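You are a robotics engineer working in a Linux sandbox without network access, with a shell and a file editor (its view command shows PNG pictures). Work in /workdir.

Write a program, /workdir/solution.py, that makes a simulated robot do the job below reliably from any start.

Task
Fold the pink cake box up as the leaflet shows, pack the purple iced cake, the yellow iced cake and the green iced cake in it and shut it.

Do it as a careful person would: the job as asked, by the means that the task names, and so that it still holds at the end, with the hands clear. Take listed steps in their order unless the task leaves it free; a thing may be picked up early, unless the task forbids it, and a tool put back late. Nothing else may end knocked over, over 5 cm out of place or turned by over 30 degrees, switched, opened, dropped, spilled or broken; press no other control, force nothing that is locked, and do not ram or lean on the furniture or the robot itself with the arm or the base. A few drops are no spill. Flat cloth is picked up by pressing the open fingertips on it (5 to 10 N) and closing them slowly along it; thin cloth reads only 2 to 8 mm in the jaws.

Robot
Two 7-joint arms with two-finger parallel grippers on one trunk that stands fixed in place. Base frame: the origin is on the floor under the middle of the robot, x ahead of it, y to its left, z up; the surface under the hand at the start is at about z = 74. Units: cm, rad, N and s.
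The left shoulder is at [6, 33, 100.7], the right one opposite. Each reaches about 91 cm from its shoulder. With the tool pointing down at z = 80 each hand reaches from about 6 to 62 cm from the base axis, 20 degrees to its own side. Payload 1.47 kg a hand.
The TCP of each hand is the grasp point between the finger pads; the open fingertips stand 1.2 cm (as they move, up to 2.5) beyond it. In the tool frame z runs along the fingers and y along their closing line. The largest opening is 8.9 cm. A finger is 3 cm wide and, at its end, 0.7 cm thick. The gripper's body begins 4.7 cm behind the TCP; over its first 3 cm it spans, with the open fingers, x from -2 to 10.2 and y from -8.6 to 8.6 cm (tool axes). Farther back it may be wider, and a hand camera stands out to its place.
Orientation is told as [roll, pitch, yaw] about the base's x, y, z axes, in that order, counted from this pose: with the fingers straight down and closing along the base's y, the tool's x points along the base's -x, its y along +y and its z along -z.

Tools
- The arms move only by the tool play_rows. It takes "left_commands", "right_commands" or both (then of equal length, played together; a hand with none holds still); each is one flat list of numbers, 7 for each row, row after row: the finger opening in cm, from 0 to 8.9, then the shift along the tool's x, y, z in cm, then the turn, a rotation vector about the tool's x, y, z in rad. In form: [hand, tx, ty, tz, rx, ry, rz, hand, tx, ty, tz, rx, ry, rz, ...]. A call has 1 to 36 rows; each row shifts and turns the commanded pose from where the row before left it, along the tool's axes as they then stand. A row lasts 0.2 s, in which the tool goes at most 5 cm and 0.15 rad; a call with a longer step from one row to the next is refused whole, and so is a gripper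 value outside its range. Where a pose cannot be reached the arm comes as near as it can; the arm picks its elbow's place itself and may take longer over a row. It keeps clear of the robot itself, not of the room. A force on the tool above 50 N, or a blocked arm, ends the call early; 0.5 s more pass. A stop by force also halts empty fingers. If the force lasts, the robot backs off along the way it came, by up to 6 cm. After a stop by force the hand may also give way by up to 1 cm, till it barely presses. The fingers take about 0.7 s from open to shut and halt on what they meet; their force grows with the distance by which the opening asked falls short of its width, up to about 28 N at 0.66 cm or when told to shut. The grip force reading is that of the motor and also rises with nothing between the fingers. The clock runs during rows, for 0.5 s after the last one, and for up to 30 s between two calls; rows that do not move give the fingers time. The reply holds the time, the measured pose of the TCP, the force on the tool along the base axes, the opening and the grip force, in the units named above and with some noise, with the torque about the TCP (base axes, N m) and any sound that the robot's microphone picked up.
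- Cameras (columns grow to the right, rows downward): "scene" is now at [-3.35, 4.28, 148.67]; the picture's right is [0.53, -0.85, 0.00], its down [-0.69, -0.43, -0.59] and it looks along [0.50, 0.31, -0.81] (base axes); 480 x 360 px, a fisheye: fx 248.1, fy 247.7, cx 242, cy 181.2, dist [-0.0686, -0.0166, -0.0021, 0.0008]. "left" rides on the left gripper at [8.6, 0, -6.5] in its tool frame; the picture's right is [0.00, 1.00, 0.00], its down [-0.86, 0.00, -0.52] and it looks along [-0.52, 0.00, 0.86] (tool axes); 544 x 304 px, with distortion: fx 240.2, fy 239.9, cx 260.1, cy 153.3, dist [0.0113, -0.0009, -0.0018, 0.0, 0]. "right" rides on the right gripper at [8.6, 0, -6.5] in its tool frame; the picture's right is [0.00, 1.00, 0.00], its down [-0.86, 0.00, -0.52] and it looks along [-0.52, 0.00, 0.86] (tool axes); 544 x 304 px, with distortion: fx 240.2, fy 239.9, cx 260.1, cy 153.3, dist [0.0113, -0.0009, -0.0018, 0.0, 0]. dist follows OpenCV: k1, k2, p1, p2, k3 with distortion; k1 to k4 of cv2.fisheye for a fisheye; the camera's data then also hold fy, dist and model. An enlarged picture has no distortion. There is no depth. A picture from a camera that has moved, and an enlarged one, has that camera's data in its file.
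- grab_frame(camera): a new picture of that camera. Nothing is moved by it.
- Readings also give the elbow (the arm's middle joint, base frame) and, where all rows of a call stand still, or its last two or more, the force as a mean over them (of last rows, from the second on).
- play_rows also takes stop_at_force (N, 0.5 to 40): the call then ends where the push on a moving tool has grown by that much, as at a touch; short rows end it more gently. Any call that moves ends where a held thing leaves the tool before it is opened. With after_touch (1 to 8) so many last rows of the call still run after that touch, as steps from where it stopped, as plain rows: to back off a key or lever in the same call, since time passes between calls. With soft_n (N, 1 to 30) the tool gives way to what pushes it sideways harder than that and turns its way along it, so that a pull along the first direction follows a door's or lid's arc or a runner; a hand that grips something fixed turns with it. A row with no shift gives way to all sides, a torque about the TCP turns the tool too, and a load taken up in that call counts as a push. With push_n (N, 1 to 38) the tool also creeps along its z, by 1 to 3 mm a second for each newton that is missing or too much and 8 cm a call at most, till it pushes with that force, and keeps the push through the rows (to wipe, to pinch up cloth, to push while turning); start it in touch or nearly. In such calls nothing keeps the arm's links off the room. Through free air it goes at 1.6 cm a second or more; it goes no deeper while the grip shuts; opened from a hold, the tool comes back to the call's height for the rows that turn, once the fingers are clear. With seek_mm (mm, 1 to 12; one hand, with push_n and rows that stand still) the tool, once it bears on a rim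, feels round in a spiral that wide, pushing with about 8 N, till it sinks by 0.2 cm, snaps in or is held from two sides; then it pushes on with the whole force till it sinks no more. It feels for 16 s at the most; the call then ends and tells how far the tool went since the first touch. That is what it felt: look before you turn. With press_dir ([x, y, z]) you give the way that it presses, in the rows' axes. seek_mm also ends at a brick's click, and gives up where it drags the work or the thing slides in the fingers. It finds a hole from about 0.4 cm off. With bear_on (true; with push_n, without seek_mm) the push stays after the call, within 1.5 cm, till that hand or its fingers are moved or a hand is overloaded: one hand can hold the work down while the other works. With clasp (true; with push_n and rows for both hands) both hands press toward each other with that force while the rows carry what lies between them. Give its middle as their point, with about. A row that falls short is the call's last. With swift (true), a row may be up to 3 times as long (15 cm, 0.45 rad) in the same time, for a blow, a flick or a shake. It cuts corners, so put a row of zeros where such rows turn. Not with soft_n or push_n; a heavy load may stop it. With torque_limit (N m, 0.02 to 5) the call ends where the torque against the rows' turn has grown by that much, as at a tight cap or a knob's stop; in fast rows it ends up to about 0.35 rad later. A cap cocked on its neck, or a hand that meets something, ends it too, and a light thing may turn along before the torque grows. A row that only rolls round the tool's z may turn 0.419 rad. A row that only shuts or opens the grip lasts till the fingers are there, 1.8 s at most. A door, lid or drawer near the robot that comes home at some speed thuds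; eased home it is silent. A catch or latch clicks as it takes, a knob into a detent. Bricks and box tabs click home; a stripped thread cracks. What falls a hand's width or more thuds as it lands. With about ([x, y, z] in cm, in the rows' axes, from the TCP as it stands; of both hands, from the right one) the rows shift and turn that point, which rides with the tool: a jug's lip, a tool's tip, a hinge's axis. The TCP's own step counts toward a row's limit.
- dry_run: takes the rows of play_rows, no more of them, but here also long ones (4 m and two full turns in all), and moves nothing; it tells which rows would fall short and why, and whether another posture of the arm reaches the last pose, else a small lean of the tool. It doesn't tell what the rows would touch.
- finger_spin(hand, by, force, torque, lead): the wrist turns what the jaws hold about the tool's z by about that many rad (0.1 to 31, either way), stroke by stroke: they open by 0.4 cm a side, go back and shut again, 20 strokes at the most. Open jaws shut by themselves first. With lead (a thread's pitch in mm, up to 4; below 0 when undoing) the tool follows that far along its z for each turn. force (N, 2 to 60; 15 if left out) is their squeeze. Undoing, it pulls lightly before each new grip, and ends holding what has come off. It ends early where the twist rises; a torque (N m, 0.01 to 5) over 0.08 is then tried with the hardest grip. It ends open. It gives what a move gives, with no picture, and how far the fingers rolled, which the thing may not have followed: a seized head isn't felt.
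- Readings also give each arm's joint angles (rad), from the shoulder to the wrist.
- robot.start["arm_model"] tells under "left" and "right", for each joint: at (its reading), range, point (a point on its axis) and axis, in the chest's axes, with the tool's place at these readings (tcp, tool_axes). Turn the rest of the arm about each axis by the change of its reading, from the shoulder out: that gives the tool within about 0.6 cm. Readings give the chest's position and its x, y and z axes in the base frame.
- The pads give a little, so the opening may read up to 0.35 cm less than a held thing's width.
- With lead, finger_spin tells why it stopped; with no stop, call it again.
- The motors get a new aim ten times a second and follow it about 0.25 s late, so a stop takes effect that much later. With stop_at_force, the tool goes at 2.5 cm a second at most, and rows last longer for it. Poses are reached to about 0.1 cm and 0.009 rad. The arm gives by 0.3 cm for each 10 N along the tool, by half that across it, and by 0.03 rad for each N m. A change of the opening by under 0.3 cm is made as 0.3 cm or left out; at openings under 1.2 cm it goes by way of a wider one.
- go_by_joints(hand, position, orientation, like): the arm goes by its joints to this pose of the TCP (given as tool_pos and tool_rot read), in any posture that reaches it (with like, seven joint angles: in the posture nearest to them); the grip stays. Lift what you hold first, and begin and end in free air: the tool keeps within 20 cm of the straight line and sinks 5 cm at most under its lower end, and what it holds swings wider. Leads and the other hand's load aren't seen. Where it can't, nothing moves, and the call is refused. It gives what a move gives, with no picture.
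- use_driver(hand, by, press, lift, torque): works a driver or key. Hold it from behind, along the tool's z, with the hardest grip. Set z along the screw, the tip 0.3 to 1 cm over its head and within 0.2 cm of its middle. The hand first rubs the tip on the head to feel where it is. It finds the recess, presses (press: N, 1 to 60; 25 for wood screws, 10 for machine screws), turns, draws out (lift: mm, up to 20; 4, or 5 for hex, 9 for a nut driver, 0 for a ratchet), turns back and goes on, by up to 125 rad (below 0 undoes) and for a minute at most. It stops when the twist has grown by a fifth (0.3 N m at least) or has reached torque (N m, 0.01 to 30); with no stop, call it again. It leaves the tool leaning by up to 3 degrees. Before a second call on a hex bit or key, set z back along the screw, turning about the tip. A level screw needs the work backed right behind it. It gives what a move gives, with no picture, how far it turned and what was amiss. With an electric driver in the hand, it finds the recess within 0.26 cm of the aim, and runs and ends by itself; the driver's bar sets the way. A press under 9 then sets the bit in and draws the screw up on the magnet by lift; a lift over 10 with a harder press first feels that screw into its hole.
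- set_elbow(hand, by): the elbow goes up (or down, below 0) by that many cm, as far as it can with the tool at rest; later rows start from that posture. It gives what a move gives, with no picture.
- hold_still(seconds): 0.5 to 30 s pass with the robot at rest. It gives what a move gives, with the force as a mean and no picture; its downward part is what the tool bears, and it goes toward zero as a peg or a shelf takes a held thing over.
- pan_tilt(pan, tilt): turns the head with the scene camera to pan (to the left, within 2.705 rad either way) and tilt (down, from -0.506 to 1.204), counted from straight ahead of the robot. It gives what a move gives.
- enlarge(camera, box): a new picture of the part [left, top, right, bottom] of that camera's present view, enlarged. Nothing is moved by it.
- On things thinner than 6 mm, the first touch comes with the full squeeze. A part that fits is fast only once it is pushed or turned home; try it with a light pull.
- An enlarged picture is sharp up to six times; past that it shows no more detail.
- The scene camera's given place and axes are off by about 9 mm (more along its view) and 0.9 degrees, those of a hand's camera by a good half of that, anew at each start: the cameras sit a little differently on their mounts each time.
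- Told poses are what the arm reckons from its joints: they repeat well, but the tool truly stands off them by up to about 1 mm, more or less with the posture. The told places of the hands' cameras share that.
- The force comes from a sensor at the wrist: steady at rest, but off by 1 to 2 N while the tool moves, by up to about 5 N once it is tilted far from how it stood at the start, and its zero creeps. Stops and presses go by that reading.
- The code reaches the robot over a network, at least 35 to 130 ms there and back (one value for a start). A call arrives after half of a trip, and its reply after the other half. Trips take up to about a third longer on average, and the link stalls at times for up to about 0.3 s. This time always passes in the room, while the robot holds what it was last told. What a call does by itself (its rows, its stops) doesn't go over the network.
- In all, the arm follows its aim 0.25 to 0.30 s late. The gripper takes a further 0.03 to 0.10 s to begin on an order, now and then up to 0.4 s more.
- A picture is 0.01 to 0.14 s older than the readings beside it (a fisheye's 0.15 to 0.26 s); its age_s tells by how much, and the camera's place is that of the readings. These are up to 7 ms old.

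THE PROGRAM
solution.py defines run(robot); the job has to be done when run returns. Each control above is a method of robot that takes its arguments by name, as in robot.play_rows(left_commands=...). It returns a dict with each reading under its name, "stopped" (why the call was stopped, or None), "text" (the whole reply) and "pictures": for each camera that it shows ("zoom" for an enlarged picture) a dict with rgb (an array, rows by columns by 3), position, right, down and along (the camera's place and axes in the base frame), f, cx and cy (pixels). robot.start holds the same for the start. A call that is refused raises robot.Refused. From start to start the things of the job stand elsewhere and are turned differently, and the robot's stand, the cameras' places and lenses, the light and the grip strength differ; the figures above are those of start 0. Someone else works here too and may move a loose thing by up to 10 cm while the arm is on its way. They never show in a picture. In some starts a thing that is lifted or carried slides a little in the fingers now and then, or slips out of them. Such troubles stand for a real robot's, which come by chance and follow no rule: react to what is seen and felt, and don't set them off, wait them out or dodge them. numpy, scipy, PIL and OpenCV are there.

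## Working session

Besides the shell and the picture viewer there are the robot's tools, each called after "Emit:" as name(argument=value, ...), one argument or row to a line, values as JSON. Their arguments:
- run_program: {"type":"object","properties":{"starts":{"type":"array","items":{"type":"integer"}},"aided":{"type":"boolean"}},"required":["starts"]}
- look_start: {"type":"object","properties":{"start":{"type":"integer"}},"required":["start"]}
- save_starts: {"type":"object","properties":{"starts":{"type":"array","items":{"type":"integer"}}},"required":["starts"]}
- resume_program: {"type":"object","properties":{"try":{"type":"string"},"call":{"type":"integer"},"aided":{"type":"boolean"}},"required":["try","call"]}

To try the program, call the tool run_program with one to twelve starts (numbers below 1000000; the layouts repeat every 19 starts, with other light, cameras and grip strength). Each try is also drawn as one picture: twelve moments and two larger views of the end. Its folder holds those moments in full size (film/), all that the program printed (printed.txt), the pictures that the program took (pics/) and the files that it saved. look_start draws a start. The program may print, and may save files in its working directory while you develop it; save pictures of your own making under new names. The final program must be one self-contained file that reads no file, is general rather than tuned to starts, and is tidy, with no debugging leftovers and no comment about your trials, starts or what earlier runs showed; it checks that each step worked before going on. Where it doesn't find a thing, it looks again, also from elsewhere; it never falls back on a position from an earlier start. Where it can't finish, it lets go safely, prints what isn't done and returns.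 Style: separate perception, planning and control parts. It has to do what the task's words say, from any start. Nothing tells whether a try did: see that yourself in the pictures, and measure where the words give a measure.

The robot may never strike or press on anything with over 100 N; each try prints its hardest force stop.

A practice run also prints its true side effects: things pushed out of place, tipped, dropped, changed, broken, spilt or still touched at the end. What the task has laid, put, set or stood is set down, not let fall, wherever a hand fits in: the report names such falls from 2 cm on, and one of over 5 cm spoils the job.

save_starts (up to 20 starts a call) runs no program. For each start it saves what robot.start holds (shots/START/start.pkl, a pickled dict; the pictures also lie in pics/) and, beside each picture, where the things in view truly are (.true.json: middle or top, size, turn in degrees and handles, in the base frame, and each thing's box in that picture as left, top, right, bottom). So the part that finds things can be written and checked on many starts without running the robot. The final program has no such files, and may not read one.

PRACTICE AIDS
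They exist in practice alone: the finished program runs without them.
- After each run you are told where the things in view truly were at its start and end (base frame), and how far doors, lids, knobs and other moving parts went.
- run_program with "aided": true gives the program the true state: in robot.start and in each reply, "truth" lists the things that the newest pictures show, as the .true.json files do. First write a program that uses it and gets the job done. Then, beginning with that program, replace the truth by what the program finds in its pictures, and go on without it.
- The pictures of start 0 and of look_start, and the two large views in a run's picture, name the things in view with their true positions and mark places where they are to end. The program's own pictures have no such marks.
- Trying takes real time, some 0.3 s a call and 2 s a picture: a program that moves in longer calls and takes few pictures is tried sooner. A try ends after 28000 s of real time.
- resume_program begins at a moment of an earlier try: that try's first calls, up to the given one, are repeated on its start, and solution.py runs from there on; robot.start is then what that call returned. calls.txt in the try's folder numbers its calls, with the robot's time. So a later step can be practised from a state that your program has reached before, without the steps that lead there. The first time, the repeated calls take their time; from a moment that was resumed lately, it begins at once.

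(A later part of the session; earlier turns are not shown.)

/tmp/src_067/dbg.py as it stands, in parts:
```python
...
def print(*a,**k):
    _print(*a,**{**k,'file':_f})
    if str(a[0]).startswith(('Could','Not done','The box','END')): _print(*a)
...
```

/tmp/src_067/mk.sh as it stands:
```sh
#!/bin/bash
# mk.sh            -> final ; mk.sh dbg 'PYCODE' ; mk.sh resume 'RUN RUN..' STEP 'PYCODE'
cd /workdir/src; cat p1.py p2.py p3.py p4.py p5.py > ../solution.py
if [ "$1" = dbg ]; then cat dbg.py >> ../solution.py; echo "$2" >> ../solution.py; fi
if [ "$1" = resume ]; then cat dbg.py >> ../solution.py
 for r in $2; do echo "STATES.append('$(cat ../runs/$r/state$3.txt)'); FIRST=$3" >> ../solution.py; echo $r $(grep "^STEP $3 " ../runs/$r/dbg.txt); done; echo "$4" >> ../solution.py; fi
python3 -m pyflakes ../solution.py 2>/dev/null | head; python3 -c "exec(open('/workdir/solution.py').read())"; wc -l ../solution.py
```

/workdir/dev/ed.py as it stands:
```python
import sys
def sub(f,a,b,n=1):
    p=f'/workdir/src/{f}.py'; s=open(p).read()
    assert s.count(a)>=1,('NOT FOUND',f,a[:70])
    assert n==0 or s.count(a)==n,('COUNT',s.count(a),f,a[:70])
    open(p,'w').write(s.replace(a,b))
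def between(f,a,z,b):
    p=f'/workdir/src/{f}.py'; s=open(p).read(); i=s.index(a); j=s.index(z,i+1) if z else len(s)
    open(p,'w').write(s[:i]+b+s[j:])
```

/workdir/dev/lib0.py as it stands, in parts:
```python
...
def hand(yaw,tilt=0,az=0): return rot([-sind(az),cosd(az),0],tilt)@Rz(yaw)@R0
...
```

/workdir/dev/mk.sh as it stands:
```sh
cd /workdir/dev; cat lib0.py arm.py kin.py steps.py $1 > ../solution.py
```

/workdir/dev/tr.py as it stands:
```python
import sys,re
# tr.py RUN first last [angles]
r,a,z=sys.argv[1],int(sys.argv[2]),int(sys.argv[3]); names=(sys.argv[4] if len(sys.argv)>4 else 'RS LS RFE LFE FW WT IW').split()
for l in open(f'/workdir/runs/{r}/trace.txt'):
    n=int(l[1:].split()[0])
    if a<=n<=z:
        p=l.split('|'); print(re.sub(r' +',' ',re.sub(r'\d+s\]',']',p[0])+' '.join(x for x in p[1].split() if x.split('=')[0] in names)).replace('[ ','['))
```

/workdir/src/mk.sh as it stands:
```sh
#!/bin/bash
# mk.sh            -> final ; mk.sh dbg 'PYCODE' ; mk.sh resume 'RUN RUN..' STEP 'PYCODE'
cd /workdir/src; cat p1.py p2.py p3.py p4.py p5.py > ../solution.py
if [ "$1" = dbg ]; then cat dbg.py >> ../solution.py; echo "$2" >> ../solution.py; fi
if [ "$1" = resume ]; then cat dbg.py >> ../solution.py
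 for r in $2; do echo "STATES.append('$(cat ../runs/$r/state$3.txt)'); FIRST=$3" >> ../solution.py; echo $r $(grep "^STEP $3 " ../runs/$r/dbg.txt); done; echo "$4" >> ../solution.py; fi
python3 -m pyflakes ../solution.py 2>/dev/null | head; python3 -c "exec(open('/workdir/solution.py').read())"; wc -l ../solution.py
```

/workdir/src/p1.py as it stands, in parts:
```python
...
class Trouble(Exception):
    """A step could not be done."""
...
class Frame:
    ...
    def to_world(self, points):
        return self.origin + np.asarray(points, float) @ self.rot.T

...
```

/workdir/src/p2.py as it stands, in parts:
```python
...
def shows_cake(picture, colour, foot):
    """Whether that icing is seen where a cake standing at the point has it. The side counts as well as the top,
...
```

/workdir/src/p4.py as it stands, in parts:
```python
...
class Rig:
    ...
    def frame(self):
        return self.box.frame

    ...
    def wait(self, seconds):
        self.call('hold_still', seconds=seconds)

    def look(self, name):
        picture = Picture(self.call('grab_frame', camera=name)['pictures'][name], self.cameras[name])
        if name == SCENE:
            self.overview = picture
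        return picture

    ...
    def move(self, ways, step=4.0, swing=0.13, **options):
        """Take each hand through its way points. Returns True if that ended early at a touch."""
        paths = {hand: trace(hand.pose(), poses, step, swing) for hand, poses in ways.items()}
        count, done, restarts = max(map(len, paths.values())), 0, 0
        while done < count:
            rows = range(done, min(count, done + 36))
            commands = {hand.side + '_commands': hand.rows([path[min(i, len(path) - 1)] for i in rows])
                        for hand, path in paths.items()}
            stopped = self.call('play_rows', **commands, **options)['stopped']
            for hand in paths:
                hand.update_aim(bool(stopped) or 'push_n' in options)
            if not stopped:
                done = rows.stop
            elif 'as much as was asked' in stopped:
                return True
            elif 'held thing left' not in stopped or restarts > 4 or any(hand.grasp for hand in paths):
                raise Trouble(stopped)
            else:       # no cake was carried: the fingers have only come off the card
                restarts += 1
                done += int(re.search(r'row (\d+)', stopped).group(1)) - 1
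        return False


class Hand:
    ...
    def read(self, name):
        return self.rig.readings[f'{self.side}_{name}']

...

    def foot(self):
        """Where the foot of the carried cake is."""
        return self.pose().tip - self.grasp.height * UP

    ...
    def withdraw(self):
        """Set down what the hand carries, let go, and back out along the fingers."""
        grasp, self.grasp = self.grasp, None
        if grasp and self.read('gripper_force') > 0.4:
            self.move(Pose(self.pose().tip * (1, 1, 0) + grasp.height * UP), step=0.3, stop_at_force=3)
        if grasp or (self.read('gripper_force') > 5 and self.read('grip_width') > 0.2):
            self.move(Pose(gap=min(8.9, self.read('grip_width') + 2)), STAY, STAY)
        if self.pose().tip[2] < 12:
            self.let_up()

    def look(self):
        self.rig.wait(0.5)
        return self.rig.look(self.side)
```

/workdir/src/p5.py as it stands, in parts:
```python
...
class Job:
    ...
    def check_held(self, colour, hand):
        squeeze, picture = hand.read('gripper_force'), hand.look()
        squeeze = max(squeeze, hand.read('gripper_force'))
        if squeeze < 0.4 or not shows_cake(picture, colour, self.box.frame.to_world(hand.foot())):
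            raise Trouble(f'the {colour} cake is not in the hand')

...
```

```bash
cd /workdir
for r in 062_start30 062_start33 067_start45 067_start56; do n=$(grep -B1 -m1 -E "Could not (pack|slide)" runs/$r/dbg.txt | head -1 | sed 's/.*STOP \[\([0-9]*\) .*/\1/'); echo == $r $n; python3 dev/tr.py $r $((n-6)) $((n+3)) X | cut -c1-100; grep -A8 -m1 -E "Could not (pack|slide)" runs/$r/dbg.txt | grep -E "cake|share" | head -3 | cut -c1-120; done; grep -n "" runs/076_start1003/calls.txt | sed -n '1,3p'; ls runs/076_start1003/pics | head -40
```

```text
== 062_start30 703
[698 ] l 2 [15.52 33.64 3.58] d [0.02 0.01 -0.02] g 5.43 1.2 F [-0.06 1.1 -0.6 ] 
[700 ] l 21 [-0.05 0.62 5.76] d [-0.05 0.02 -0.04] g 5.4 1.2 F [0.31 0.29 -0.4 ] 
[703 ] l 5 [0.05 0.51 0.87] d [0.05 -0.09 0.1 ] g 5.43 2.1 F [0.33 0.79 1.5 ] 
[704 ] l 1 [0.07 0.53 0.66] d [0.02 0.02 0.06] g 5.43 2.6 F [-0.86 1.03 1.6 ] 
[705 ] l 3 [0.03 0.54 0.6 ] d [-0.02 0.02 -0. ] g 7.44 0.0 F [0.33 0.69 -0.2 ] 
[706 ] l 7 [0.03 0.54 4.59] d [-0.01 0.02 -0.01] g 7.44 0.0 F [-0.28 0.61 -0.3 ] 
Could not pack the yellow cake: stopped in row 5 (left hand): the held thing left the tool; the commanded pose is now th
    cake [717 1182s] yellow 1 [47.19 14.96] -77 0.42 err [-0.41 -0.24] 7 0
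    share [720 1185s] yellow 1 [0.41 0.24 1.55] 96.0 0 [0.1, 0.0]
== 062_start33 684
[679 ] r 10 [4.87 -16.03 3.56] d [0.07 -0.03 -0.04] g 5.36 2.2 F [0.14 0.52 -1.4 ] 
[681 ] r 8 [4.82 0.59 5.8 ] d [0.02 -0.01 0. ] g 5.36 1.2 F [0.3 0.03 -1.7 ] 
[684 ] r 5 [4.82 0.61 0.81] d [0.02 0.01 0.04] g 5.36 1.3 F [0.65 0.48 -0.3 ] 
[685 ] r 1 [4.83 0.61 0.72] d [0.01 0. 0.12] g 5.36 2.5 F [0.47 0.26 0.9 ] 
[686 ] r 3 [4.82 0.6 0.62] d [0. -0.01 0.02] g 7.36 0.0 F [0.31 -0.07 -0.9 ] 
[687 ] r 7 [4.8 0.58 4.63] d [-0.02 -0.03 0.03] g 7.36 0.2 F [0.37 0.24 -1. ] 
Could not pack the green cake: stopped in row 5 (right hand): the held thing left the tool; the commanded pose is now th
    cake [698 1175s] green 1 [52.24 12.03] 83 0.18 err [-0.26 -0.27] -1 0
    share [701 1178s] green 1 [0.26 0.27 1.51] 84.0 0 [0.1, 0.0]
== 067_start45 586
[580 ] l 5 [-0.6 36.54 0.57] d [0.03 0.01 -0.03] g 5.42 1.5 F [0.2 0.01 0.2 ] 
[581 ] l 3 [-0.69 36.52 3.62] d [-0.06 -0.02 0.02] g 5.42 1.2 F [0.19 0.11 -0.6 ] 
[584 ] l 8 [15.58 34.98 3.6 ] d [0.08 -0.02 0. ] g 5.42 1.1 F [0.29 0.12 0.1 ] 
[586 ] l 21 [-0.05 0.57 5.77] d [-0.05 -0.03 -0.03] g 5.42 0.8 F [0.6 0.04 -0.6 ] 
[587 ] l 18 [-0.04 0.58 1.06] d [0. 0.01 0.46] g 5.42 0.9 F [0.5 0.03 -0.1 ] 
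[588 ] l 3 [-0.04 0.56 1.03] d [0. -0.02 -0.03] g 7.41 0.1 F [0.48 0.33 0.3 ] 
[589 ] l 7 [-0.08 0.62 5.05] d [-0.04 0.04 -0.01] g 7.41 0.1 F [0.41 -0.18 0.1 ] 
Could not pack the yellow cake: stopped in row 21 (left hand): the held thing left the tool; the commanded pose is now t
    cake [602 1011s] yellow 1 [49.16  7.81] -83 0.43 err [-0.84 -0.29] 9 0
    cake [605 1014s] yellow 1 [49.39  7.88] -88 0.32 err [-0.61 -0.22] 4 0
== 067_start56 61
[57 ] l 5 [-18.38 4.15 0.6 ] d [0. -0.04 -0. ] g 5.45 1.3 F [-0.57 -0.11 -0.3 ] 
[58 ] l 3 [-18.37 4.13 3.6 ] d [0. -0.06 -0. ] g 5.45 1.3 F [-0.79 -0.14 -0.5 ] 
[61 ] l 3 [-23.38 8.66 3.57] d [-0.04 -0.07 -0.03] g 5.45 0.8 F [-0.74 -0.26 -0.6 ] 
[62 ] l 10 [-23.37 8.64 0.85] d [0. -0.01 0.25] g 5.45 1.3 F [-0.61 -0.2 -0.4 ] 
[63 ] l 3 [-23.37 8.66 0.82] d [0. 0.01 -0.02] g 7.41 0.1 F [-0.31 0.32 0.1 ] 
[64 ] l 7 [-23.37 8.64 4.8 ] d [0. -0.01 -0.04] g 7.41 0.0 F [0. 0. 0.] 
    cake [77 120s] green 1 [50.71 -6.94] 6 0.14 err [0.01 0.16] 0 0
    share [80 122s] green 1 [-0.01 -0.16  1.25] -174.0 0 [0.1, 0.0]
    share [83 126s] green 1 [-0.01 -0.16  1.25] -174.0 0 [0.1, 0.0]
1:1 1.2 s pan_tilt
2:2 2.3 s hold_still
3:3 2.3 s grab_frame
000_left.json
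000_left.png
000_right.json
000_right.png
000_scene.json
000_scene.png
003_scene.json
003_scene.png
017_left.json
017_left.png
021_left.json
021_left.png
024_left.json
024_left.png
025_scene.json
025_scene.png
029_left.json
029_left.png
030_zoom.json
030_zoom.png
035_right.json
035_right.png
039_right.json
039_right.png
040_scene.json
040_scene.png
042_scene.json
042_scene.png
043_zoom.json
043_zoom.png
044_scene.json
044_scene.png
045_scene.json
045_scene.png
046_scene.json
046_scene.png
051_left.json
051_left.png
053_right.json
053_right.png
```

```bash
cd /workdir; for r in 067_start55 068_start73 068_start57 067_start50; do n=$(grep -A12 "^STEP 12 " runs/$r/dbg.txt | grep -m1 hold | sed 's/.*hold \[\([0-9]*\) .*/\1/'); echo == $r $n; python3 dev/tr.py $r $((n+6)) $((n+14)) 'FL LID BW' | cut -c1-100; done; grep -B12 -A14 "" runs/076_start1006/calls.txt | grep -n -i "refus" ; cat runs/076_start1006/calls.txt | awk '$1>=215 && $1<=275' | tr '\n' ';' | cut -c1-1800
```

```text
== 067_start55 483
[489 ] l 7 [0. 25.99 0.35] d [0. -0.03 0.69] g 3.0 0.0 F [-0.21 0.08 -0.2 ] 
[490 ] l 5 [0.01 25.07 0.37] d [0.01 0.34 0.06] g 3.12 2.9 F [0.7 5.59 1.8 ] 
[491 ] l 1 [0.01 25.04 0.37] d [0.01 0.4 0.06] g 3.15 3.5 F [-1.02 6.94 2.5 ] 
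[492 ] l 4 [0.02 25.03 0.75] d [0.02 0.54 0.03] g 3.2 4.0 F [1.72 7.68 -0.4 ] LID=1 FL=4
[493 ] l 4 [0. 24.96 1.34] d [0. 0.64 0.03] g 3.2 5.1 F [0.76 9.41 -0.8 ] LID=2 FL=6
[494 ] l 4 [-0.01 24.83 1.91] d [-0.01 0.78 -0.02] g 3.27 6.2 F [-0.22 12.53 0.2 ] LID=4 FL=10
[495 ] l 4 [-0.06 23.74 2.57] d [-0.06 0.05 -0.02] g 3.0 0.1 F [-0.14 0.49 0.4 ] FL=12
[496 ] l 7 [-0.08 23.72 6.63] d [-0.08 0.03 0.04] g 3.0 0.0 F [-0.5 -0.04 -0.1 ] FL=12
[497 ] l 3 [-0.06 24.64 16.58] d [0.01 0.05 0.03] g 3.0 0.1 F [-0.08 -0.21 -0.1 ] FL=12
== 068_start73 535
[541 ] l 7 [-0.07 26.02 0.38] d [-0.07 -0. 0.72] g 2.99 0.1 F [0.68 0.63 1.5 ] 
[542 ] l 5 [-0.07 25.25 0.4 ] d [-0.07 0.53 0.07] g 3.16 4.6 F [-0.57 9.38 0. ] 
[543 ] l 1 [-0.07 25.24 0.4 ] d [-0.07 0.52 0.07] g 3.16 4.9 F [-0.57 9.38 0.1 ] 
[544 ] l 4 [-0.05 25.24 0.8 ] d [-0.05 0.52 0.05] g 3.16 4.3 F [-0.07 9.4 -0.4 ] LID=1 FL=2
[545 ] l 4 [-0.06 25.19 1.39] d [-0.06 0.57 0.02] g 3.16 4.3 F [-0.16 9.1 -0.1 ] LID=3 FL=3
[546 ] l 4 [-0.05 25.06 2.1 ] d [-0.05 0.74 0.1 ] g 3.2 6.4 F [0.32 12.22 0.4 ] LID=5 FL=7
[547 ] l 4 [-0.04 24.9 2.82] d [-0.04 0.96 0.16] g 3.28 7.8 F [-1.7 15.34 1.3 ] LID=6 FL=12
[548 ] l 4 [-0.08 23.39 3.27] d [-0.08 -0.02 -0.01] g 2.99 0.1 F [0.8 0.03 0.1 ] FL=13
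[549 ] l 16 [-0.07 26.1 0.43] d [-0.07 0. -0.05] g 2.99 0.0 F [0.71 -0.17 0.2 ] FL=13
== 068_start57 445
[451 ] l 7 [-0.04 25.99 0.36] d [-0.04 -0.04 0.7 ] g 3.0 0.1 F [0.61 -0.06 -0.3 ] 
[452 ] l 5 [0.03 25.15 0.35] d [0.03 0.43 0.04] g 3.12 3.0 F [1.38 6.7 -0.6 ] 
[453 ] l 1 [0.02 25.15 0.35] d [0.02 0.46 0.04] g 3.12 3.5 F [1.59 6.61 -0.9 ] 
[454 ] l 4 [0.06 25.09 0.68] d [0.06 0.57 -0.04] g 3.16 4.5 F [1.77 8.53 -0.8 ] LID=1 FL=4
[455 ] l 4 [0.06 25.04 1.31] d [0.06 0.65 0.01] g 3.16 4.8 F [1.2 9.49 -0.9 ] LID=2 FL=6
[456 ] l 4 [0.05 24.92 1.98] d [0.05 0.8 0.06] g 3.2 6.5 F [-0.15 11.91 -0.5 ] LID=4 FL=10
[457 ] l 4 [0.05 24.64 2.71] d [0.05 0.91 0.18] g 3.24 6.0 F [0.13 12.23 0.3 ] LID=4 FL=22
[458 ] l 4 [0.07 23.67 3.18] d [0.07 0.52 0.2 ] g 3.12 3.4 F [-0.35 7.09 2.4 ] FL=53
[459 ] l 16 [0.16 25.93 0.4 ] d [0.16 -0.08 -0.06] g 3.0 0.1 F [0.2 0.01 -0.3 ] FL=20
== 067_start50 507
[513 ] l 7 [-0.16 26.07 0.36] d [-0.16 0.04 0.7 ] g 3.0 0.0 F [-0.34 0.78 -0.5 ] 
[514 ] l 5 [0.11 25.3 0.39] d [0.11 0.58 0.08] g 3.19 5.9 F [-0.92 12.17 0.7 ] 
[515 ] l 1 [0.11 25.31 0.39] d [0.11 0.59 0.08] g 3.19 5.7 F [-1.1 11.86 0.8 ] 
[516 ] l 4 [0.1 25.29 0.78] d [0.1 0.43 0.04] g 3.15 4.7 F [-0.89 9.67 -0.9 ] LID=1 FL=4
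[517 ] l 4 [0.12 25.21 1.36] d [0.12 0.45 -0.01] g 3.15 4.7 F [0.99 10.06 -1. ] LID=3 FL=6
[518 ] l 4 [0.12 25.09 2.05] d [0.12 0.6 0.01] g 3.19 6.1 F [-1.05 12.76 -0.3 ] LID=4 FL=10
[519 ] l 4 [0.12 24.56 2.78] d [0.12 0.47 0.04] g 3.15 4.1 F [-0.23 8.4 0.2 ] LID=2 FL=36
[520 ] l 4 [0.11 23.82 3.2 ] d [0.11 0.45 0.13] g 3.15 4.2 F [-2.65 8.88 4.2 ] FL=54
[521 ] l 16 [0.06 26.23 0.44] d [0.06 0.07 -0.02] g 3.0 0.1 F [0.05 0.9 0.9 ] FL=19
215 324.1 s play_rows;216 324.9 s play_rows;217 333.4 s hold_still;218 337.3 s play_rows;219 338.3 s hold_still;220 338.4 s grab_frame;221 338.5 s enlarge;222 344.5 s go_by_joints;223 346.6 s play_rows;224 347.8 s play_rows;225 349.5 s go_by_joints;226 350.9 s play_rows;227 353.8 s go_by_joints;228 354.9 s hold_still;229 354.9 s grab_frame;230 356.0 s hold_still;231 356.1 s grab_frame;232 356.1 s enlarge;233 357.1 s play_rows;234 362.5 s play_rows;235 364.4 s play_rows;236 365.8 s play_rows;237 367.4 s play_rows;238 368.9 s play_rows;239 370.4 s play_rows;240 373.8 s go_by_joints;241 374.8 s hold_still;242 374.9 s grab_frame;243 375.0 s enlarge;244 379.9 s play_rows;245 381.6 s play_rows;246 383.3 s play_rows;247 384.1 s play_rows;248 385.5 s play_rows;249 387.0 s play_rows;250 388.4 s play_rows;251 389.8 s play_rows;252 391.2 s play_rows;253 395.3 s play_rows;254 399.1 s play_rows;255 400.2 s play_rows;256 401.2 s play_rows;257 402.2 s play_rows;258 410.8 s hold_still;259 416.0 s play_rows;260 417.0 s hold_still;261 417.1 s grab_frame;262 417.2 s enlarge;263 421.3 s play_rows;264 422.3 s go_by_joints;265 423.4 s hold_still;266 423.5 s grab_frame;267 423.5 s enlarge;268 424.9 s play_rows;269 429.1 s play_rows;270 437.6 s hold_still;271 440.9 s play_rows;272 441.9 s hold_still;273 442.0 s grab_frame;274 442.1 s enlarge;275 445.6 s go_by_joints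;
```

```bash
cd /workdir; cat > dev/held.py <<'EOF'
import re,glob,sys
import numpy as np
F=[];E=[]
for r in sorted(sum([glob.glob('runs/'+p) for p in sys.argv[1:]],[])):
    try: D=open(r+'/dbg.txt').read()
    except: continue
    out=[]
    for n,c,ok,d,yaw,tilt,a,b in re.findall(r'share \[(\d+) \d+s\] (\w+) (\d) \[(.*?)\] (\S+) (\S+) \[(\S+), (\S+)\]',D):
        d=np.array(d.split(),float); f=max(float(a),float(b))
        (F if f>0.45 else E).append(f)
        if f>0.45 and (abs(d[2]-1.25)>0.22 or np.hypot(*d[:2])>0.5 or float(tilt)>3) or ok=='0': out.append(f"{n}:{c[0]}{ok} {d} t{tilt} f{f}")
    if out: print(r[5:],' | '.join(out))
print(len(F),np.percentile(F,[1,5,50,95]),len(E),np.percentile(E,[50,95,99]))
EOF
python3 dev/held.py '05[78]_*' '06[278]_*' '078*'
```

```text
058_start10 558:p1 [ 0.09 -0.17  1.52] t0 f0.9
058_start11 63:g1 [0.04 0.12 1.57] t0 f1.3 | 538:p1 [-0.04  0.13  1.57] t0 f1.2 | 543:p1 [ 0.21 -0.1   1.57] t0 f1.0 | 568:y1 [0.15 0.01 1.67] t1 f1.1 | 573:y1 [ 0.2  -0.04  1.77] t1 f1.0 | 620:g1 [-0.05  0.09  1.67] t0 f1.5 | 625:g1 [ 0.1  -0.02  1.67] t1 f1.6
058_start13 535:p1 [-0.1  -0.3   1.56] t0 f1.0 | 540:p1 [0.29 0.02 1.56] t0 f1.5
058_start14 60:g1 [-0.01 -0.01  1.72] t0 f1.2 | 63:g1 [0.01 0.02 1.72] t0 f1.2 | 496:p1 [ 0.01 -0.18  1.52] t0 f2.0 | 568:g0 [-0.94 -5.87  1.22] t0 f0.1 | 585:g1 [-0.03 -0.02  1.52] t0 f1.4 | 590:g1 [0.02 0.01 1.52] t0 f0.7
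058_start15 60:g1 [ 0.02 -0.01  1.51] t0 f1.2 | 63:g1 [0.02 0.05 1.51] t0 f1.1 | 535:p0 [-5.21 -1.95  1.21] t0 f0.1 | 552:p1 [ 0.12 -0.17  1.71] t0 f0.9 | 557:p1 [ 0.2  -0.05  1.61] t1 f1.7
058_start17 60:g1 [0.02 0.23 1.6 ] t0 f1.1 | 63:g1 [0.02 0.24 1.6 ] t0 f0.8
058_start18 60:p1 [0.06 0.14 1.55] t0 f1.4 | 81:g1 [-0.   -0.09  1.55] t0 f1.9 | 84:g1 [-0.07 -0.06  1.55] t0 f1.9 | 538:p1 [0.21 0.08 1.55] t1 f1.9 | 543:p1 [ 0.35 -0.04  1.65] t1 f1.5 | 568:y1 [ 0.09 -0.49  1.55] t0 f1.9 | 589:y1 [ 0.18 -0.05  1.65] t1 f1.6 | 594:y1 [0.2  0.04 1.55] t1 f1.7 | 619:g1 [-0.03 -0.06  1.55] t1 f0.8 | 624:g1 [-0.08 -0.02  1.55] t1 f1.3
058_start5 60:g1 [0.09 0.03 1.62] t0 f1.2 | 63:g1 [ 0.03 -0.01  1.52] t0 f1.7 | 535:p1 [0.01 0.05 1.52] t0 f1.4 | 538:p1 [-0.07  0.09  1.52] t0 f1.3 | 556:p1 [ 0.02 -0.2   1.62] t0 f1.3 | 561:p1 [ 0.14 -0.04  1.62] t0 f1.0 | 586:y1 [ 0.18 -0.1   1.72] t0 f1.2 | 591:y1 [0.25 0.07 1.72] t0 f1.5 | 616:g1 [ 0.08 -0.01  1.62] t0 f2.1 | 621:g1 [0.08 0.02 1.62] t0 f1.5
058_start7 63:p1 [0.09 0.13 1.52] t0 f1.7 | 81:g1 [0.09 0.02 1.52] t0 f1.5 | 536:p1 [0.09 0.11 1.52] t0 f1.3 | 541:p1 [0.2  0.03 1.52] t0 f1.3 | 587:y1 [0.03 0.08 1.52] t0 f0.6 | 592:y1 [0.12 0.05 1.52] t0 f1.8 | 617:g1 [0.02 0.04 1.52] t0 f1.2 | 642:g1 [-0.04 -0.05  1.52] t0 f2.0 | 647:g1 [0.03 0.05 1.52] t0 f1.8
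058_start8 539:p1 [ 0.13 -0.07  1.52] t0 f0.9 | 589:y1 [-0.08 -0.15  1.52] t0 f2.0 | 594:y1 [ 0.18 -0.04  1.52] t0 f1.3
062_start10 63:g1 [0.05 0.07 1.51] t0 f1.7 | 516:p1 [ 0.07 -0.17  1.71] t0 f1.4 | 521:p1 [ 0.18 -0.01  1.71] t0 f1.4 | 567:y1 [ 0.03 -0.2   1.61] t0 f1.1 | 572:y1 [ 0.15 -0.08  1.61] t0 f1.0 | 597:g1 [0.02 0.07 1.61] t0 f1.2 | 602:g1 [0.06 0.01 1.61] t0 f1.2
062_start17 60:g1 [0.01 0.21 1.7 ] t0 f1.0 | 63:g1 [-0.01  0.16  1.7 ] t0 f1.7 | 639:y1 [ 0.1  -0.33  1.6 ] t1 f1.2 | 669:g1 [0.09 0.16 1.6 ] t1 f1.3 | 674:g1 [0.11 0.1  1.6 ] t0 f0.8
062_start26 60:p1 [0.12 0.12 1.67] t0 f1.3 | 63:p1 [0.12 0.11 1.67] t0 f1.2 | 81:g1 [0.17 0.28 1.67] t0 f1.2 | 84:g1 [0.12 0.41 1.57] t0 f1.3 | 586:p1 [0.19 0.21 1.57] t0 f2.1 | 591:p1 [0.22 0.06 1.57] t0 f1.8 | 616:y1 [-0.16 -0.42  1.57] t0 f2.1 | 637:y1 [0.11 0.15 1.57] t0 f0.9 | 642:y1 [ 0.18 -0.06  1.57] t0 f1.5
062_start27 60:g1 [0.2  0.12 1.64] t2 f1.0 | 63:g1 [0.21 0.17 1.64] t2 f1.3 | 495:p1 [ 0.1  -0.03  1.54] t0 f1.8 | 500:p1 [ 0.06 -0.08  1.54] t0 f1.7 | 525:y1 [-0.03 -0.28  1.54] t1 f1.3 | 530:y1 [ 0.12 -0.06  1.54] t0 f0.7
062_start30 60:g1 [-0.04  0.1   1.55] t0 f1.2 | 63:g1 [0.04 0.23 1.55] t0 f0.9 | 702:y1 [0.17 0.02 0.85] t0 f1.2 | 727:y1 [0.41 0.14 1.75] t0 f1.5 | 732:y1 [0.38 0.01 1.75] t0 f1.6 | 757:g1 [-0.08  0.03  1.55] t0 f1.7 | 762:g1 [-0.04  0.08  1.55] t0 f1.5
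062_start31 60:y1 [-0.04  0.11  1.51] t0 f1.3 | 63:y1 [-0.1   0.11  1.61] t0 f1.3 | 81:g1 [0.15 0.17 1.71] t1 f1.1 | 84:g1 [0.1  0.21 1.71] t1 f1.5
062_start32 63:g1 [ 0.14 -0.29  1.56] t0 f1.0 | 517:p1 [ 0.05 -0.14  1.56] t0 f1.2 | 522:p1 [0.12 0.02 1.66] t0 f1.0
062_start33 618:p1 [ 0.18 -0.    1.61] t0 f1.4 | 623:p1 [ 0.15 -0.1   1.61] t0 f0.9 | 648:y1 [ 0.08 -0.26  1.61] t0 f1.5 | 653:y1 [ 0.28 -0.06  1.61] t1 f1.7 | 708:g1 [0.06 0.07 1.51] t0 f1.4 | 711:g1 [-0.01  0.09  1.61] t0 f1.0 | 729:g1 [0.07 0.04 1.51] t0 f1.6 | 734:g1 [0.08 0.07 1.51] t0 f1.8
062_start34 60:g1 [0.16 0.02 1.69] t0 f1.2 | 63:g1 [0.03 0.08 1.69] t0 f0.5 | 518:p1 [ 0.26 -0.3   1.59] t1 f1.2 | 521:p1 [ 0.23 -0.32  1.59] t1 f1.1 | 539:p1 [ 0.14 -0.21  1.59] t0 f1.0 | 544:p1 [ 0.23 -0.17  1.59] t0 f1.7 | 591:y1 [0.13 0.08 1.59] t0 f0.8 | 596:y1 [ 0.23 -0.07  1.59] t0 f1.1 | 621:g1 [ 0.07 -0.04  1.59] t0 f1.0 | 626:g1 [ 0.1  -0.04  1.59] t0 f1.3
062_start37 60:p1 [0.02 0.06 1.55] t0 f1.4 | 63:p1 [0.17 0.1  1.55] t0 f1.3 | 81:g1 [-0.01 -0.08  1.55] t0 f1.3 | 84:g1 [-0.03  0.    1.55] t0 f0.9 | 598:g1 [-0.06 -0.08  1.65] t0 f1.1 | 603:g1 [ 0.   -0.07  1.65] t0 f1.1
067_start45 82:g1 [0.01 0.21 1.51] t0 f1.5 | 85:g1 [0.04 0.15 1.51] t0 f1.7 | 561:y1 [-0.11 -0.16  1.51] t1 f1.7 | 564:y1 [-0.06 -0.15  1.51] t1 f1.3 | 583:y1 [-0.01 -0.15  1.61] t0 f0.9 | 615:y1 [0.51 0.02 1.81] t0 f1.5 | 620:y1 [ 0.58 -0.05  1.81] t0 f1.2
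067_start46 60:g1 [-0.03 -0.1   1.63] t0 f1.0 | 63:g1 [-0.05  0.05  1.73] t0 f0.9 | 576:p0 [5.51 4.6  1.23] t0 f0.1 | 594:p1 [-0.04 -0.16  1.53] t0 f1.9 | 597:p1 [-0.05 -0.15  1.53] t0 f1.6 | 616:p1 [-0.08  0.04  1.53] t0 f0.8 | 621:p1 [0.1  0.03 1.63] t0 f1.3 | 647:y1 [-0.08  0.09  1.63] t0 f1.0 | 652:y1 [-0.    0.07  1.63] t0 f1.0 | 678:g1 [-0.1  -0.07  1.63] t1 f1.4 | 683:g1 [-0.16  0.07  1.53] t1 f1.1
067_start48 580:p1 [ 0.13 -0.02  1.54] t0 f1.3
067_start49 60:g1 [0.05 0.07 1.53] t0 f1.0 | 63:g1 [0.01 0.09 1.53] t0 f1.3 | 524:p1 [0.05 0.09 1.53] t0 f1.4 | 529:p1 [ 0.14 -0.05  1.53] t0 f2.0 | 548:y0 [-1.5   6.65  1.23] t0 f0.0 | 566:y1 [-0.04 -0.24  1.53] t1 f1.9 | 569:y1 [ 0.01 -0.21  1.53] t1 f2.1 | 620:g1 [0.02 0.13 1.63] t0 f1.4 | 625:g1 [ 0.15 -0.03  1.53] t0 f1.4
067_start50 605:y1 [ 0.02 -0.15  1.55] t0 f1.5 | 610:y1 [-0.09 -0.25  1.55] t0 f0.9 | 636:g1 [0.   0.04 1.75] t1 f0.7 | 641:g1 [0.01 0.   1.75] t1 f1.5
067_start51 60:g1 [0.01 0.03 1.49] t0 f1.0 | 63:g1 [-0.07 -0.04  1.49] t0 f1.0 | 500:p1 [-0.05 -0.14  1.49] t0 f1.4 | 503:p1 [-0.07 -0.14  1.49] t0 f2.0 | 554:y1 [-0.04  0.09  1.49] t0 f1.5 | 557:y1 [-0.07  0.06  1.49] t0 f1.3
067_start52 530:p1 [-0.    0.12  1.56] t0 f1.6 | 549:p1 [-0.08 -0.16  1.66] t0 f1.6 | 554:p1 [-0.21 -0.11  1.66] t0 f1.9 | 616:g1 [ 0.13 -0.01  1.56] t0 f1.4
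067_start53 60:g1 [-0.24 -0.03  1.74] t1 f1.2 | 63:g1 [-0.21 -0.02  1.74] t1 f1.3 | 554:p1 [ 0.1  -0.05  1.84] t0 f1.2 | 559:p1 [ 0.18 -0.02  1.84] t0 f1.6 | 585:y1 [ 0.02 -0.    1.64] t1 f2.5 | 588:y1 [-0.01 -0.02  1.54] t1 f1.9 | 607:y1 [ 0.03 -0.01  1.64] t0 f1.5 | 612:y1 [ 0.08 -0.07  1.74] t1 f1.2 | 638:g1 [-0.01 -0.03  1.74] t0 f1.5 | 643:g1 [-0.03 -0.03  1.74] t0 f0.8
067_start55 570:p0 [-2.12 -6.64  1.17] t0 f0.1 | 650:g1 [ 0.13 -0.06  1.57] t0 f1.5 | 655:g1 [ 0.06 -0.1   1.57] t0 f0.8
067_start56 87:g1 [-0.01 -0.16  1.65] t0 f1.1 | 90:g1 [ 0.05 -0.22  1.65] t0 f0.9 | 530:p1 [ 0.02 -0.05  1.65] t0 f1.5 | 535:p1 [ 0.07 -0.02  1.75] t1 f1.6 | 583:y1 [-0.07 -0.01  1.55] t0 f1.8 | 588:y1 [-0.01 -0.05  1.55] t0 f1.7 | 614:g1 [ 0.08 -0.1   1.65] t0 f1.4 | 619:g1 [0.21 0.   1.65] t0 f1.2
068_start32 528:p1 [-0.01 -0.26  1.54] t0 f1.6 | 533:p1 [0.17 0.   1.54] t0 f0.9 | 584:g0 [9.39 2.83 1.24] t0 f0.1 | 601:g1 [ 0.05 -0.18  1.54] t0 f1.3 | 606:g1 [ 0.07 -0.06  1.54] t0 f1.6
068_start46 60:g1 [-0.04 -0.01  1.52] t0 f1.5 | 63:g1 [-0.03 -0.05  1.52] t0 f1.4 | 508:p1 [-0.09  0.03  1.62] t0 f1.0 | 513:p1 [0.1  0.01 1.62] t0 f1.3 | 570:g1 [-0.01  0.03  1.52] t1 f1.4
068_start55 60:g1 [ 0.01 -0.32  1.57] t0 f1.2 | 63:g1 [-0.08 -0.31  1.57] t0 f1.7 | 562:p0 [ 1.33 -8.99  1.17] t0 f0.1 | 603:p1 [-0.12 -0.01  1.57] t0 f1.0 | 608:p1 [0.   0.12 1.57] t0 f0.6 | 665:g1 [ 0.06 -0.03  1.67] t0 f1.3 | 670:g1 [ 0.07 -0.11  1.57] t0 f0.9
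068_start57 574:g1 [0.1  0.06 1.49] t0 f2.6 | 579:g1 [0.14 0.03 1.49] t0 f2.8
068_start58 60:y1 [-0.08 -0.13  0.97] t0 f1.0 | 63:y1 [-0.03 -0.13  0.87] t0 f0.7 | 554:p1 [ 0.22 -0.01  0.97] t0 f1.6
068_start59 582:p1 [-0.03 -0.05  1.54] t0 f1.4 | 585:p1 [-0.06 -0.06  1.54] t0 f1.1 | 604:p1 [-0.02  0.07  1.64] t0 f1.4 | 609:p1 [0.1  0.07 1.64] t0 f1.8 | 635:y1 [-0.03 -0.01  1.54] t0 f1.0 | 640:y1 [ 0.24 -0.01  1.54] t0 f0.9 | 666:g1 [ 0.   -0.12  1.54] t0 f1.5 | 671:g1 [0.11 0.01 1.54] t0 f1.7
068_start60 60:y1 [ 0.05 -0.17  1.62] t0 f1.5 | 63:y1 [ 0.03 -0.19  1.62] t0 f0.7 | 82:g1 [ 0.09 -0.01  1.62] t0 f0.8 | 85:g1 [0.03 0.01 1.62] t0 f0.9 | 547:p1 [ 0.09 -0.07  1.62] t0 f1.2 | 552:p1 [ 0.23 -0.07  1.62] t0 f1.4 | 578:y1 [-0.06 -0.17  1.72] t0 f0.7 | 583:y1 [0.29 0.05 1.72] t0 f1.2 | 609:g1 [0.01 0.01 1.72] t0 f1.4 | 614:g1 [ 0.12 -0.06  1.72] t0 f0.8
068_start61 53:p0 [-1.82  7.76  1.25] t0 f0.1 | 94:y1 [-0.08 -0.03  1.55] t0 f1.7 | 97:y1 [0.02 0.01 1.55] t0 f1.5
068_start62 632:g1 [ 0.06 -0.08  1.65] t0 f1.8 | 637:g1 [-0.03 -0.05  1.55] t0 f1.5
068_start63 63:y1 [-0.07 -0.06  1.53] t0 f0.7 | 82:g1 [-0.07 -0.07  1.63] t0 f1.3 | 85:g1 [0.03 0.04 1.63] t0 f1.1 | 590:p1 [ 0.01 -0.23  1.63] t0 f1.4 | 595:p1 [ 0.2  -0.1   1.53] t0 f1.3 | 661:g1 [0.08 0.02 1.53] t1 f1.4
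068_start66 60:y1 [0.12 0.01 1.55] t0 f1.3 | 63:y1 [0.1  0.03 1.55] t0 f1.4 | 82:g1 [0.2  0.02 1.65] t0 f1.4 | 85:g1 [0.2  0.03 1.65] t0 f1.1 | 599:p1 [ 0.09 -0.02  1.55] t1 f1.0 | 630:y1 [0.02 0.01 1.55] t0 f1.6 | 661:g1 [0.12 0.06 1.55] t1 f1.5 | 666:g1 [0.15 0.01 1.55] t1 f1.4
068_start73 594:p0 [ 2.9  -5.55  1.26] t0 f0.0
078_start1004 641:y1 [0.08 0.12 1.63] t0 f0.7 | 646:y1 [0.16 0.08 1.63] t0 f1.1
417 [0.7  0.78 1.3  2.  ] 683 [0.1 0.2 0.2]
```

```bash
cd /workdir; cat > /tmp/e.py <<'EOF'
exec(open('/workdir/dev/ed.py').read())
sub('p4','''            elif 'held thing left' not in stopped or restarts > 4 or any(hand.grasp for hand in paths):
                raise Trouble(stopped)
            else:       # no cake was carried: the fingers have only come off the card
''','''            elif 'held thing left' not in stopped or restarts > 4 or any(hand.has_dropped() for hand in paths):
                raise Trouble(stopped)
            else:       # the fingers have only come off the card, or the cake has shifted in them
''')
sub('p4','''    def foot(self):
''','''    def squeezes(self):
        """Whether the fingers feel something between them. So light a grip takes several readings."""
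        forces = [self.read('gripper_force')]
        for _ in range(2):
            self.rig.wait(0.5)
            forces.append(self.read('gripper_force'))
        return np.mean(forces) > 0.35

    def has_dropped(self):
        return bool(self.grasp) and not self.squeezes()

    def foot(self):
''')
sub('p4',"""        if grasp and self.read('gripper_force') > 0.4:
""","""        if grasp and self.squeezes():
""")
sub('p5','''        squeeze, picture = hand.read('gripper_force'), hand.look()
        squeeze = max(squeeze, hand.read('gripper_force'))
        if squeeze < 0.4 or not shows_cake(picture, colour, self.box.frame.to_world(hand.foot())):
''','''        if hand.has_dropped() or not shows_cake(hand.look(), colour, self.box.frame.to_world(hand.foot())):
''')
EOF
python3 /tmp/e.py; src/mk.sh dbg 'TRIES=6; VERBOSE=False; KEEP=False'
```

```text
1873 ../solution.py
```

Emit:
run_program(
  starts=[193,194,195,196,197,198,199,200,201,206,209,210],
  aided=true,
)

```text
start 193: the program ran to its end; ended at 1165 s after 678 calls; force stops 0; side effects: none; picture: runs/080_start193/film.png
truly, at the start (base frame, cm): pink cake box middle [37.8, 22.3, 74.1], turned -92.0 degrees; purple iced cake middle [35.2, 43.3, 75.2], turned -156.0 degrees; pink cake box inside top [37.9, 22.3, 74.3], turned -92.0 degrees; yellow iced cake middle [54.7, 37.8, 75.2], turned -178.0 degrees; green iced cake middle [42.2, 3.4, 75.2], turned -53.0 degrees; pink cake box right back ear middle [46.1, 11.2, 74.1], turned to 0.0 degrees (shut 90.0, open 0.0); pink cake box right side middle [37.4, 11.5, 74.1], turned to 0.0 degrees (shut 90.0, open 0.0); pink cake box right lid wing middle [54.8, 11.9, 74.1], turned to 0.0 degrees (shut 90.0, open 0.0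); pink cake box left front ear middle [29.1, 33.4, 74.1], turned to -0.0 degrees (shut 90.0, open 0.0); pink cake box back wall middle [46.6, 22.0, 74.1], turned to -0.0 degrees (shut 90.0, open 0.0); pink cake box left side middle [38.2, 33.1, 74.1], turned to 0.0 degrees (shut 90.0, open 0.0); pink cake box lid middle [54.9, 21.7, 74.1], turned to -0.0 degrees (shut 90.0, open 0.0); pink cake box right front ear middle [28.4, 11.8, 74.1], turned to -0.0 degrees (shut 90.0, open 0.0); pink cake box left back ear middle [46.9, 32.7, 74.1], turned to 0.0 degrees (shut 90.0, open 0.0); pink cake box front wall middle [29.0, 22.6, 74.1], turned to -0.0 degrees (shut 90.0, open 0.0); pink cake box wall top middle [26.5, 22.7, 74.1], turned to -0.0 degrees (shut 90.0, open 0.0)
truly, at the end (base frame, cm): pink cake box middle [47.3, 8.0, 74.1], turned -2.0 degrees; purple iced cake middle [42.5, 8.8, 75.5], turned -92.0 degrees; pink cake box inside top [47.3, 8.2, 74.3], turned -2.0 degrees; yellow iced cake middle [47.5, 8.5, 75.5], turned -94.0 degrees; green iced cake middle [52.2, 8.5, 75.5], turned -93.0 degrees; napkin middle [53.1, -29.4, 75.9], its own corners [[51.6, -32.1, 74.0], [42.6, -27.7, 74.1], [51.8, -20.9, 74.6], [65.9, -36.5, 74.1]], 24% lying open; pink cake box wall top middle [47.1, 1.6, 78.5], turned to 80.8 degrees (shut 90.0, open 0.0); pink cake box front wall middle [47.1, 1.3, 76.3], turned to 89.4 degrees (shut 90.0, open 0.0); pink cake box inner wall middle [47.1, 2.0, 76.4], turned to 98.1 degrees (shut 90.0, open 0.0); pink cake box left front ear middle [41.2, 1.9, 76.3], turned to 89.6 degrees (shut 90.0, open 0.0); pink cake box lid flap middle [47.1, 2.5, 76.6], turned to 86.0 degrees (shut 90.0, open 0.0); pink cake box right front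 ear middle [53.0, 1.4, 76.3], turned to 89.6 degrees (shut 90.0, open 0.0); pink cake box back wall middle [47.6, 14.8, 76.3], turned to 87.1 degrees (shut 90.0, open 0.0); pink cake box left back ear middle [41.4, 14.6, 76.3], turned to 89.4 degrees (shut 90.0, open 0.0); pink cake box right back ear middle [53.7, 14.1, 76.3], turned to 89.4 degrees (shut 90.0, open 0.0); pink cake box lid middle [47.3, 8.7, 78.4], turned to 93.5 degrees (shut 90.0, open 0.0)
truly, parts that move: pink cake box right back ear turns from 90 (shut) to 0 (open) degrees: 0 at the start, -69.4 to 144.8 on the way, 89.4 at the end; pink cake box right side turns from 90 (shut) to 0 (open) degrees: 0 at the start, -0.1 to 157.8 on the way, 90.6 at the end; pink cake box right lid wing turns from 90 (shut) to 0 (open) degrees: 0 at the start, 0 to 158 on the way, 93.9 at the end; pink cake box left front ear turns from 90 (shut) to 0 (open) degrees: -0 at the start, -73.2 to 149.3 on the way, 89.6 at the end; pink cake box back wall turns from 90 (shut) to 0 (open) degrees: -0 at the start, -0.3 to 90.6 on the way, 87.1 at the end; pink cake box left side turns from 90 (shut) to 0 (open) degrees: 0 at the start, 0 to 159 on the way, 90.4 at the end; pink cake box lid turns from 90 (shut) to 0 (open) degrees: -0 at the start, -0.2 to 93.5 on the way, 93.5 at the end; pink cake box right front ear turns from 90 (shut) to 0 (open) degrees: -0 at the start, -69.4 to 149.4 on the way, 89.6 at the end
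The box is folded, packed and shut.
END [678 1164s] real 1567

start 194: the program ran to its end; ended at 1146 s after 684 calls; force stops 0; side effects: none; picture: runs/080_start194/film.png
truly, at the start (base frame, cm): pink cake box middle [52.8, 12.0, 74.1], turned -57.0 degrees; purple iced cake middle [41.8, 31.9, 75.2], turned -28.0 degrees; pink cake box inside top [53.0, 12.1, 74.3], turned -57.0 degrees; yellow iced cake middle [51.7, 34.0, 75.2], turned -42.0 degrees; green iced cake middle [44.7, -19.6, 75.2], turned 13.0 degrees; pink cake box left side middle [46.9, 21.1, 74.1], turned to 0.0 degrees (shut 90.0, open 0.0); pink cake box left back ear middle [54.3, 25.8, 74.1], turned to 0.0 degrees (shut 90.0, open 0.0); pink cake box left front ear middle [39.4, 16.2, 74.1], turned to -0.0 degrees (shut 90.0, open 0.0); pink cake box left lid wing middle [62.1, 29.7, 74.1], turned to 0.0 degrees (shut 90.0, open 0.0); pink cake box right front ear middle [51.1, -2.0, 74.1], turned to -0.0 degrees (shut 90.0, open 0.0); pink cake box inner wall middle [41.3, 4.5, 74.1], turned to 0.0 degrees (shut 90.0, open 0.0); pink cake box back wall middle [60.2, 16.8, 74.1], turned to -0.0 degrees (shut 90.0, open 0.0); pink cake box wall top middle [43.3, 5.8, 74.1], turned to -0.0 degrees (shut 90.0, open 0.0); pink cake box front wall middle [45.4, 7.2, 74.1], turned to -0.0 degrees (shut 90.0, open 0.0); pink cake box right side middle [58.7, 2.9, 74.1], turned to 0.0 degrees (shut 90.0, open 0.0); pink cake box lid middle [67.2, 21.3, 74.1], turned to -0.0 degrees (shut 90.0, open 0.0)
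truly, at the end (base frame, cm): pink cake box middle [47.7, 2.7, 74.1], turned -4.0 degrees; purple iced cake middle [42.7, 3.5, 75.5], turned -94.0 degrees; pink cake box inside top [47.7, 2.9, 74.3], turned -4.0 degrees; yellow iced cake middle [47.6, 3.2, 75.5], turned -92.0 degrees; green iced cake middle [52.6, 3.0, 75.5], turned 87.0 degrees; napkin middle [58.1, -34.4, 75.9], its own corners [[56.6, -37.1, 74.0], [47.6, -32.7, 74.1], [56.8, -25.9, 74.6], [70.9, -41.4, 74.1]], 24% lying open; pink cake box wall top middle [47.3, -3.7, 78.5], turned to 81.2 degrees (shut 90.0, open 0.0); pink cake box front wall middle [47.3, -4.0, 76.3], turned to 89.4 degrees (shut 90.0, open 0.0); pink cake box inner wall middle [47.3, -3.3, 76.4], turned to 97.8 degrees (shut 90.0, open 0.0); pink cake box lid flap middle [47.3, -2.8, 76.5], turned to 85.4 degrees (shut 90.0, open 0.0); pink cake box right front ear middle [53.2, -4.0, 76.3], turned to 89.6 degrees (shut 90.0, open 0.0); pink cake box back wall middle [48.1, 9.4, 76.3], turned to 87.2 degrees (shut 90.0, open 0.0); pink cake box left back ear middle [41.9, 9.4, 76.2], turned to 89.4 degrees (shut 90.0, open 0.0); pink cake box right back ear middle [54.2, 8.6, 76.3], turned to 89.4 degrees (shut 90.0, open 0.0); pink cake box lid middle [47.7, 3.4, 78.3], turned to 94.1 degrees (shut 90.0, open 0.0); pink cake box left side middle [39.1, 3.2, 76.3], turned to 91.3 degrees (shut 90.0, open 0.0)
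truly, parts that move: pink cake box left side turns from 90 (shut) to 0 (open) degrees: 0 at the start, 0 to 158.2 on the way, 91.3 at the end; pink cake box left back ear turns from 90 (shut) to 0 (open) degrees: 0 at the start, -70.8 to 145.3 on the way, 89.4 at the end; pink cake box left front ear turns from 90 (shut) to 0 (open) degrees: -0 at the start, -70.8 to 147.6 on the way, 89.6 at the end; pink cake box left lid wing turns from 90 (shut) to 0 (open) degrees: 0 at the start, 0 to 155.4 on the way, 92.3 at the end; pink cake box right front ear turns from 90 (shut) to 0 (open) degrees: -0 at the start, -71.4 to 147.9 on the way, 89.6 at the end; pink cake box inner wall turns from 90 (shut) to 0 (open) degrees: 0 at the start, 0 to 109.4 on the way, 97.8 at the end; pink cake box back wall turns from 90 (shut) to 0 (open) degrees: -0 at the start, -0.2 to 90.6 on the way, 87.2 at the end; pink cake box wall top turns from 90 (shut) to 0 (open) degrees: -0 at the start, -0.1 to 98.3 on the way, 81.2 at the end
The box is folded, packed and shut.
END [684 1146s] real 1538

start 195: the program ran to its end; ended at 1147 s after 678 calls; force stops 0; side effects: none; picture: runs/080_start195/film.png
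truly, at the start (base frame, cm): pink cake box middle [47.6, 19.0, 74.1], turned -103.0 degrees; purple iced cake middle [67.6, 45.8, 75.2], turned -154.0 degrees; pink cake box inside top [47.8, 19.0, 74.3], turned -103.0 degrees; yellow iced cake middle [51.1, 40.4, 75.2], turned 61.0 degrees; green iced cake middle [58.6, -1.6, 75.2], turned 109.0 degrees; pink cake box left front ear middle [41.1, 31.5, 74.1], turned to -0.0 degrees (shut 90.0, open 0.0); pink cake box inner wall middle [34.2, 22.0, 74.1], turned to 0.0 degrees (shut 90.0, open 0.0); pink cake box wall top middle [36.6, 21.5, 74.1], turned to -0.0 degrees (shut 90.0, open 0.0); pink cake box front wall middle [39.0, 21.0, 74.1], turned to -0.0 degrees (shut 90.0, open 0.0); pink cake box left side middle [50.0, 29.6, 74.1], turned to 0.0 degrees (shut 90.0, open 0.0); pink cake box right side middle [45.3, 8.5, 74.1], turned to 0.0 degrees (shut 90.0, open 0.0); pink cake box right back ear middle [53.8, 6.6, 74.1], turned to 0.0 degrees (shut 90.0, open 0.0); pink cake box right front ear middle [36.4, 10.5, 74.1], turned to -0.0 degrees (shut 90.0, open 0.0); pink cake box right lid wing middle [62.4, 5.7, 74.1], turned to 0.0 degrees (shut 90.0, open 0.0); pink cake box back wall middle [56.2, 17.1, 74.1], turned to -0.0 degrees (shut 90.0, open 0.0); pink cake box left back ear middle [58.5, 27.7, 74.1], turned to 0.0 degrees (shut 90.0, open 0.0)
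truly, at the end (base frame, cm): pink cake box middle [47.5, 7.7, 74.1], turned -3.0 degrees; purple iced cake middle [42.7, 8.5, 75.5], turned -94.0 degrees; pink cake box inside top [47.5, 7.8, 74.3], turned -3.0 degrees; yellow iced cake middle [47.7, 8.3, 75.5], turned 87.0 degrees; napkin middle [58.0, -29.4, 75.9], its own corners [[56.6, -32.1, 74.0], [47.5, -27.7, 74.1], [56.8, -20.9, 74.6], [70.9, -36.5, 74.1]], 24% lying open; pink cake box wall top middle [47.2, 1.3, 78.5], turned to 81.8 degrees (shut 90.0, open 0.0); pink cake box front wall middle [47.1, 1.0, 76.3], turned to 89.4 degrees (shut 90.0, open 0.0); pink cake box inner wall middle [47.2, 1.7, 76.4], turned to 97.1 degrees (shut 90.0, open 0.0); pink cake box lid flap middle [47.2, 2.1, 76.9], turned to 87.2 degrees (shut 90.0, open 0.0); pink cake box left front ear middle [41.3, 1.6, 76.3], turned to 89.6 degrees (shut 90.0, open 0.0); pink cake box right front ear middle [53.1, 1.0, 76.3], turned to 89.6 degrees (shut 90.0, open 0.0); pink cake box back wall middle [47.8, 14.4, 76.3], turned to 87.0 degrees (shut 90.0, open 0.0); pink cake box left back ear middle [41.6, 14.3, 76.3], turned to 89.4 degrees (shut 90.0, open 0.0); pink cake box right back ear middle [54.0, 13.7, 76.3], turned to 89.3 degrees (shut 90.0, open 0.0); pink cake box lid middle [47.5, 8.4, 78.5], turned to 92.1 degrees (shut 90.0, open 0.0); pink cake box left lid wing middle [39.4, 8.5, 77.0], turned to 92.4 degrees (shut 90.0, open 0.0)
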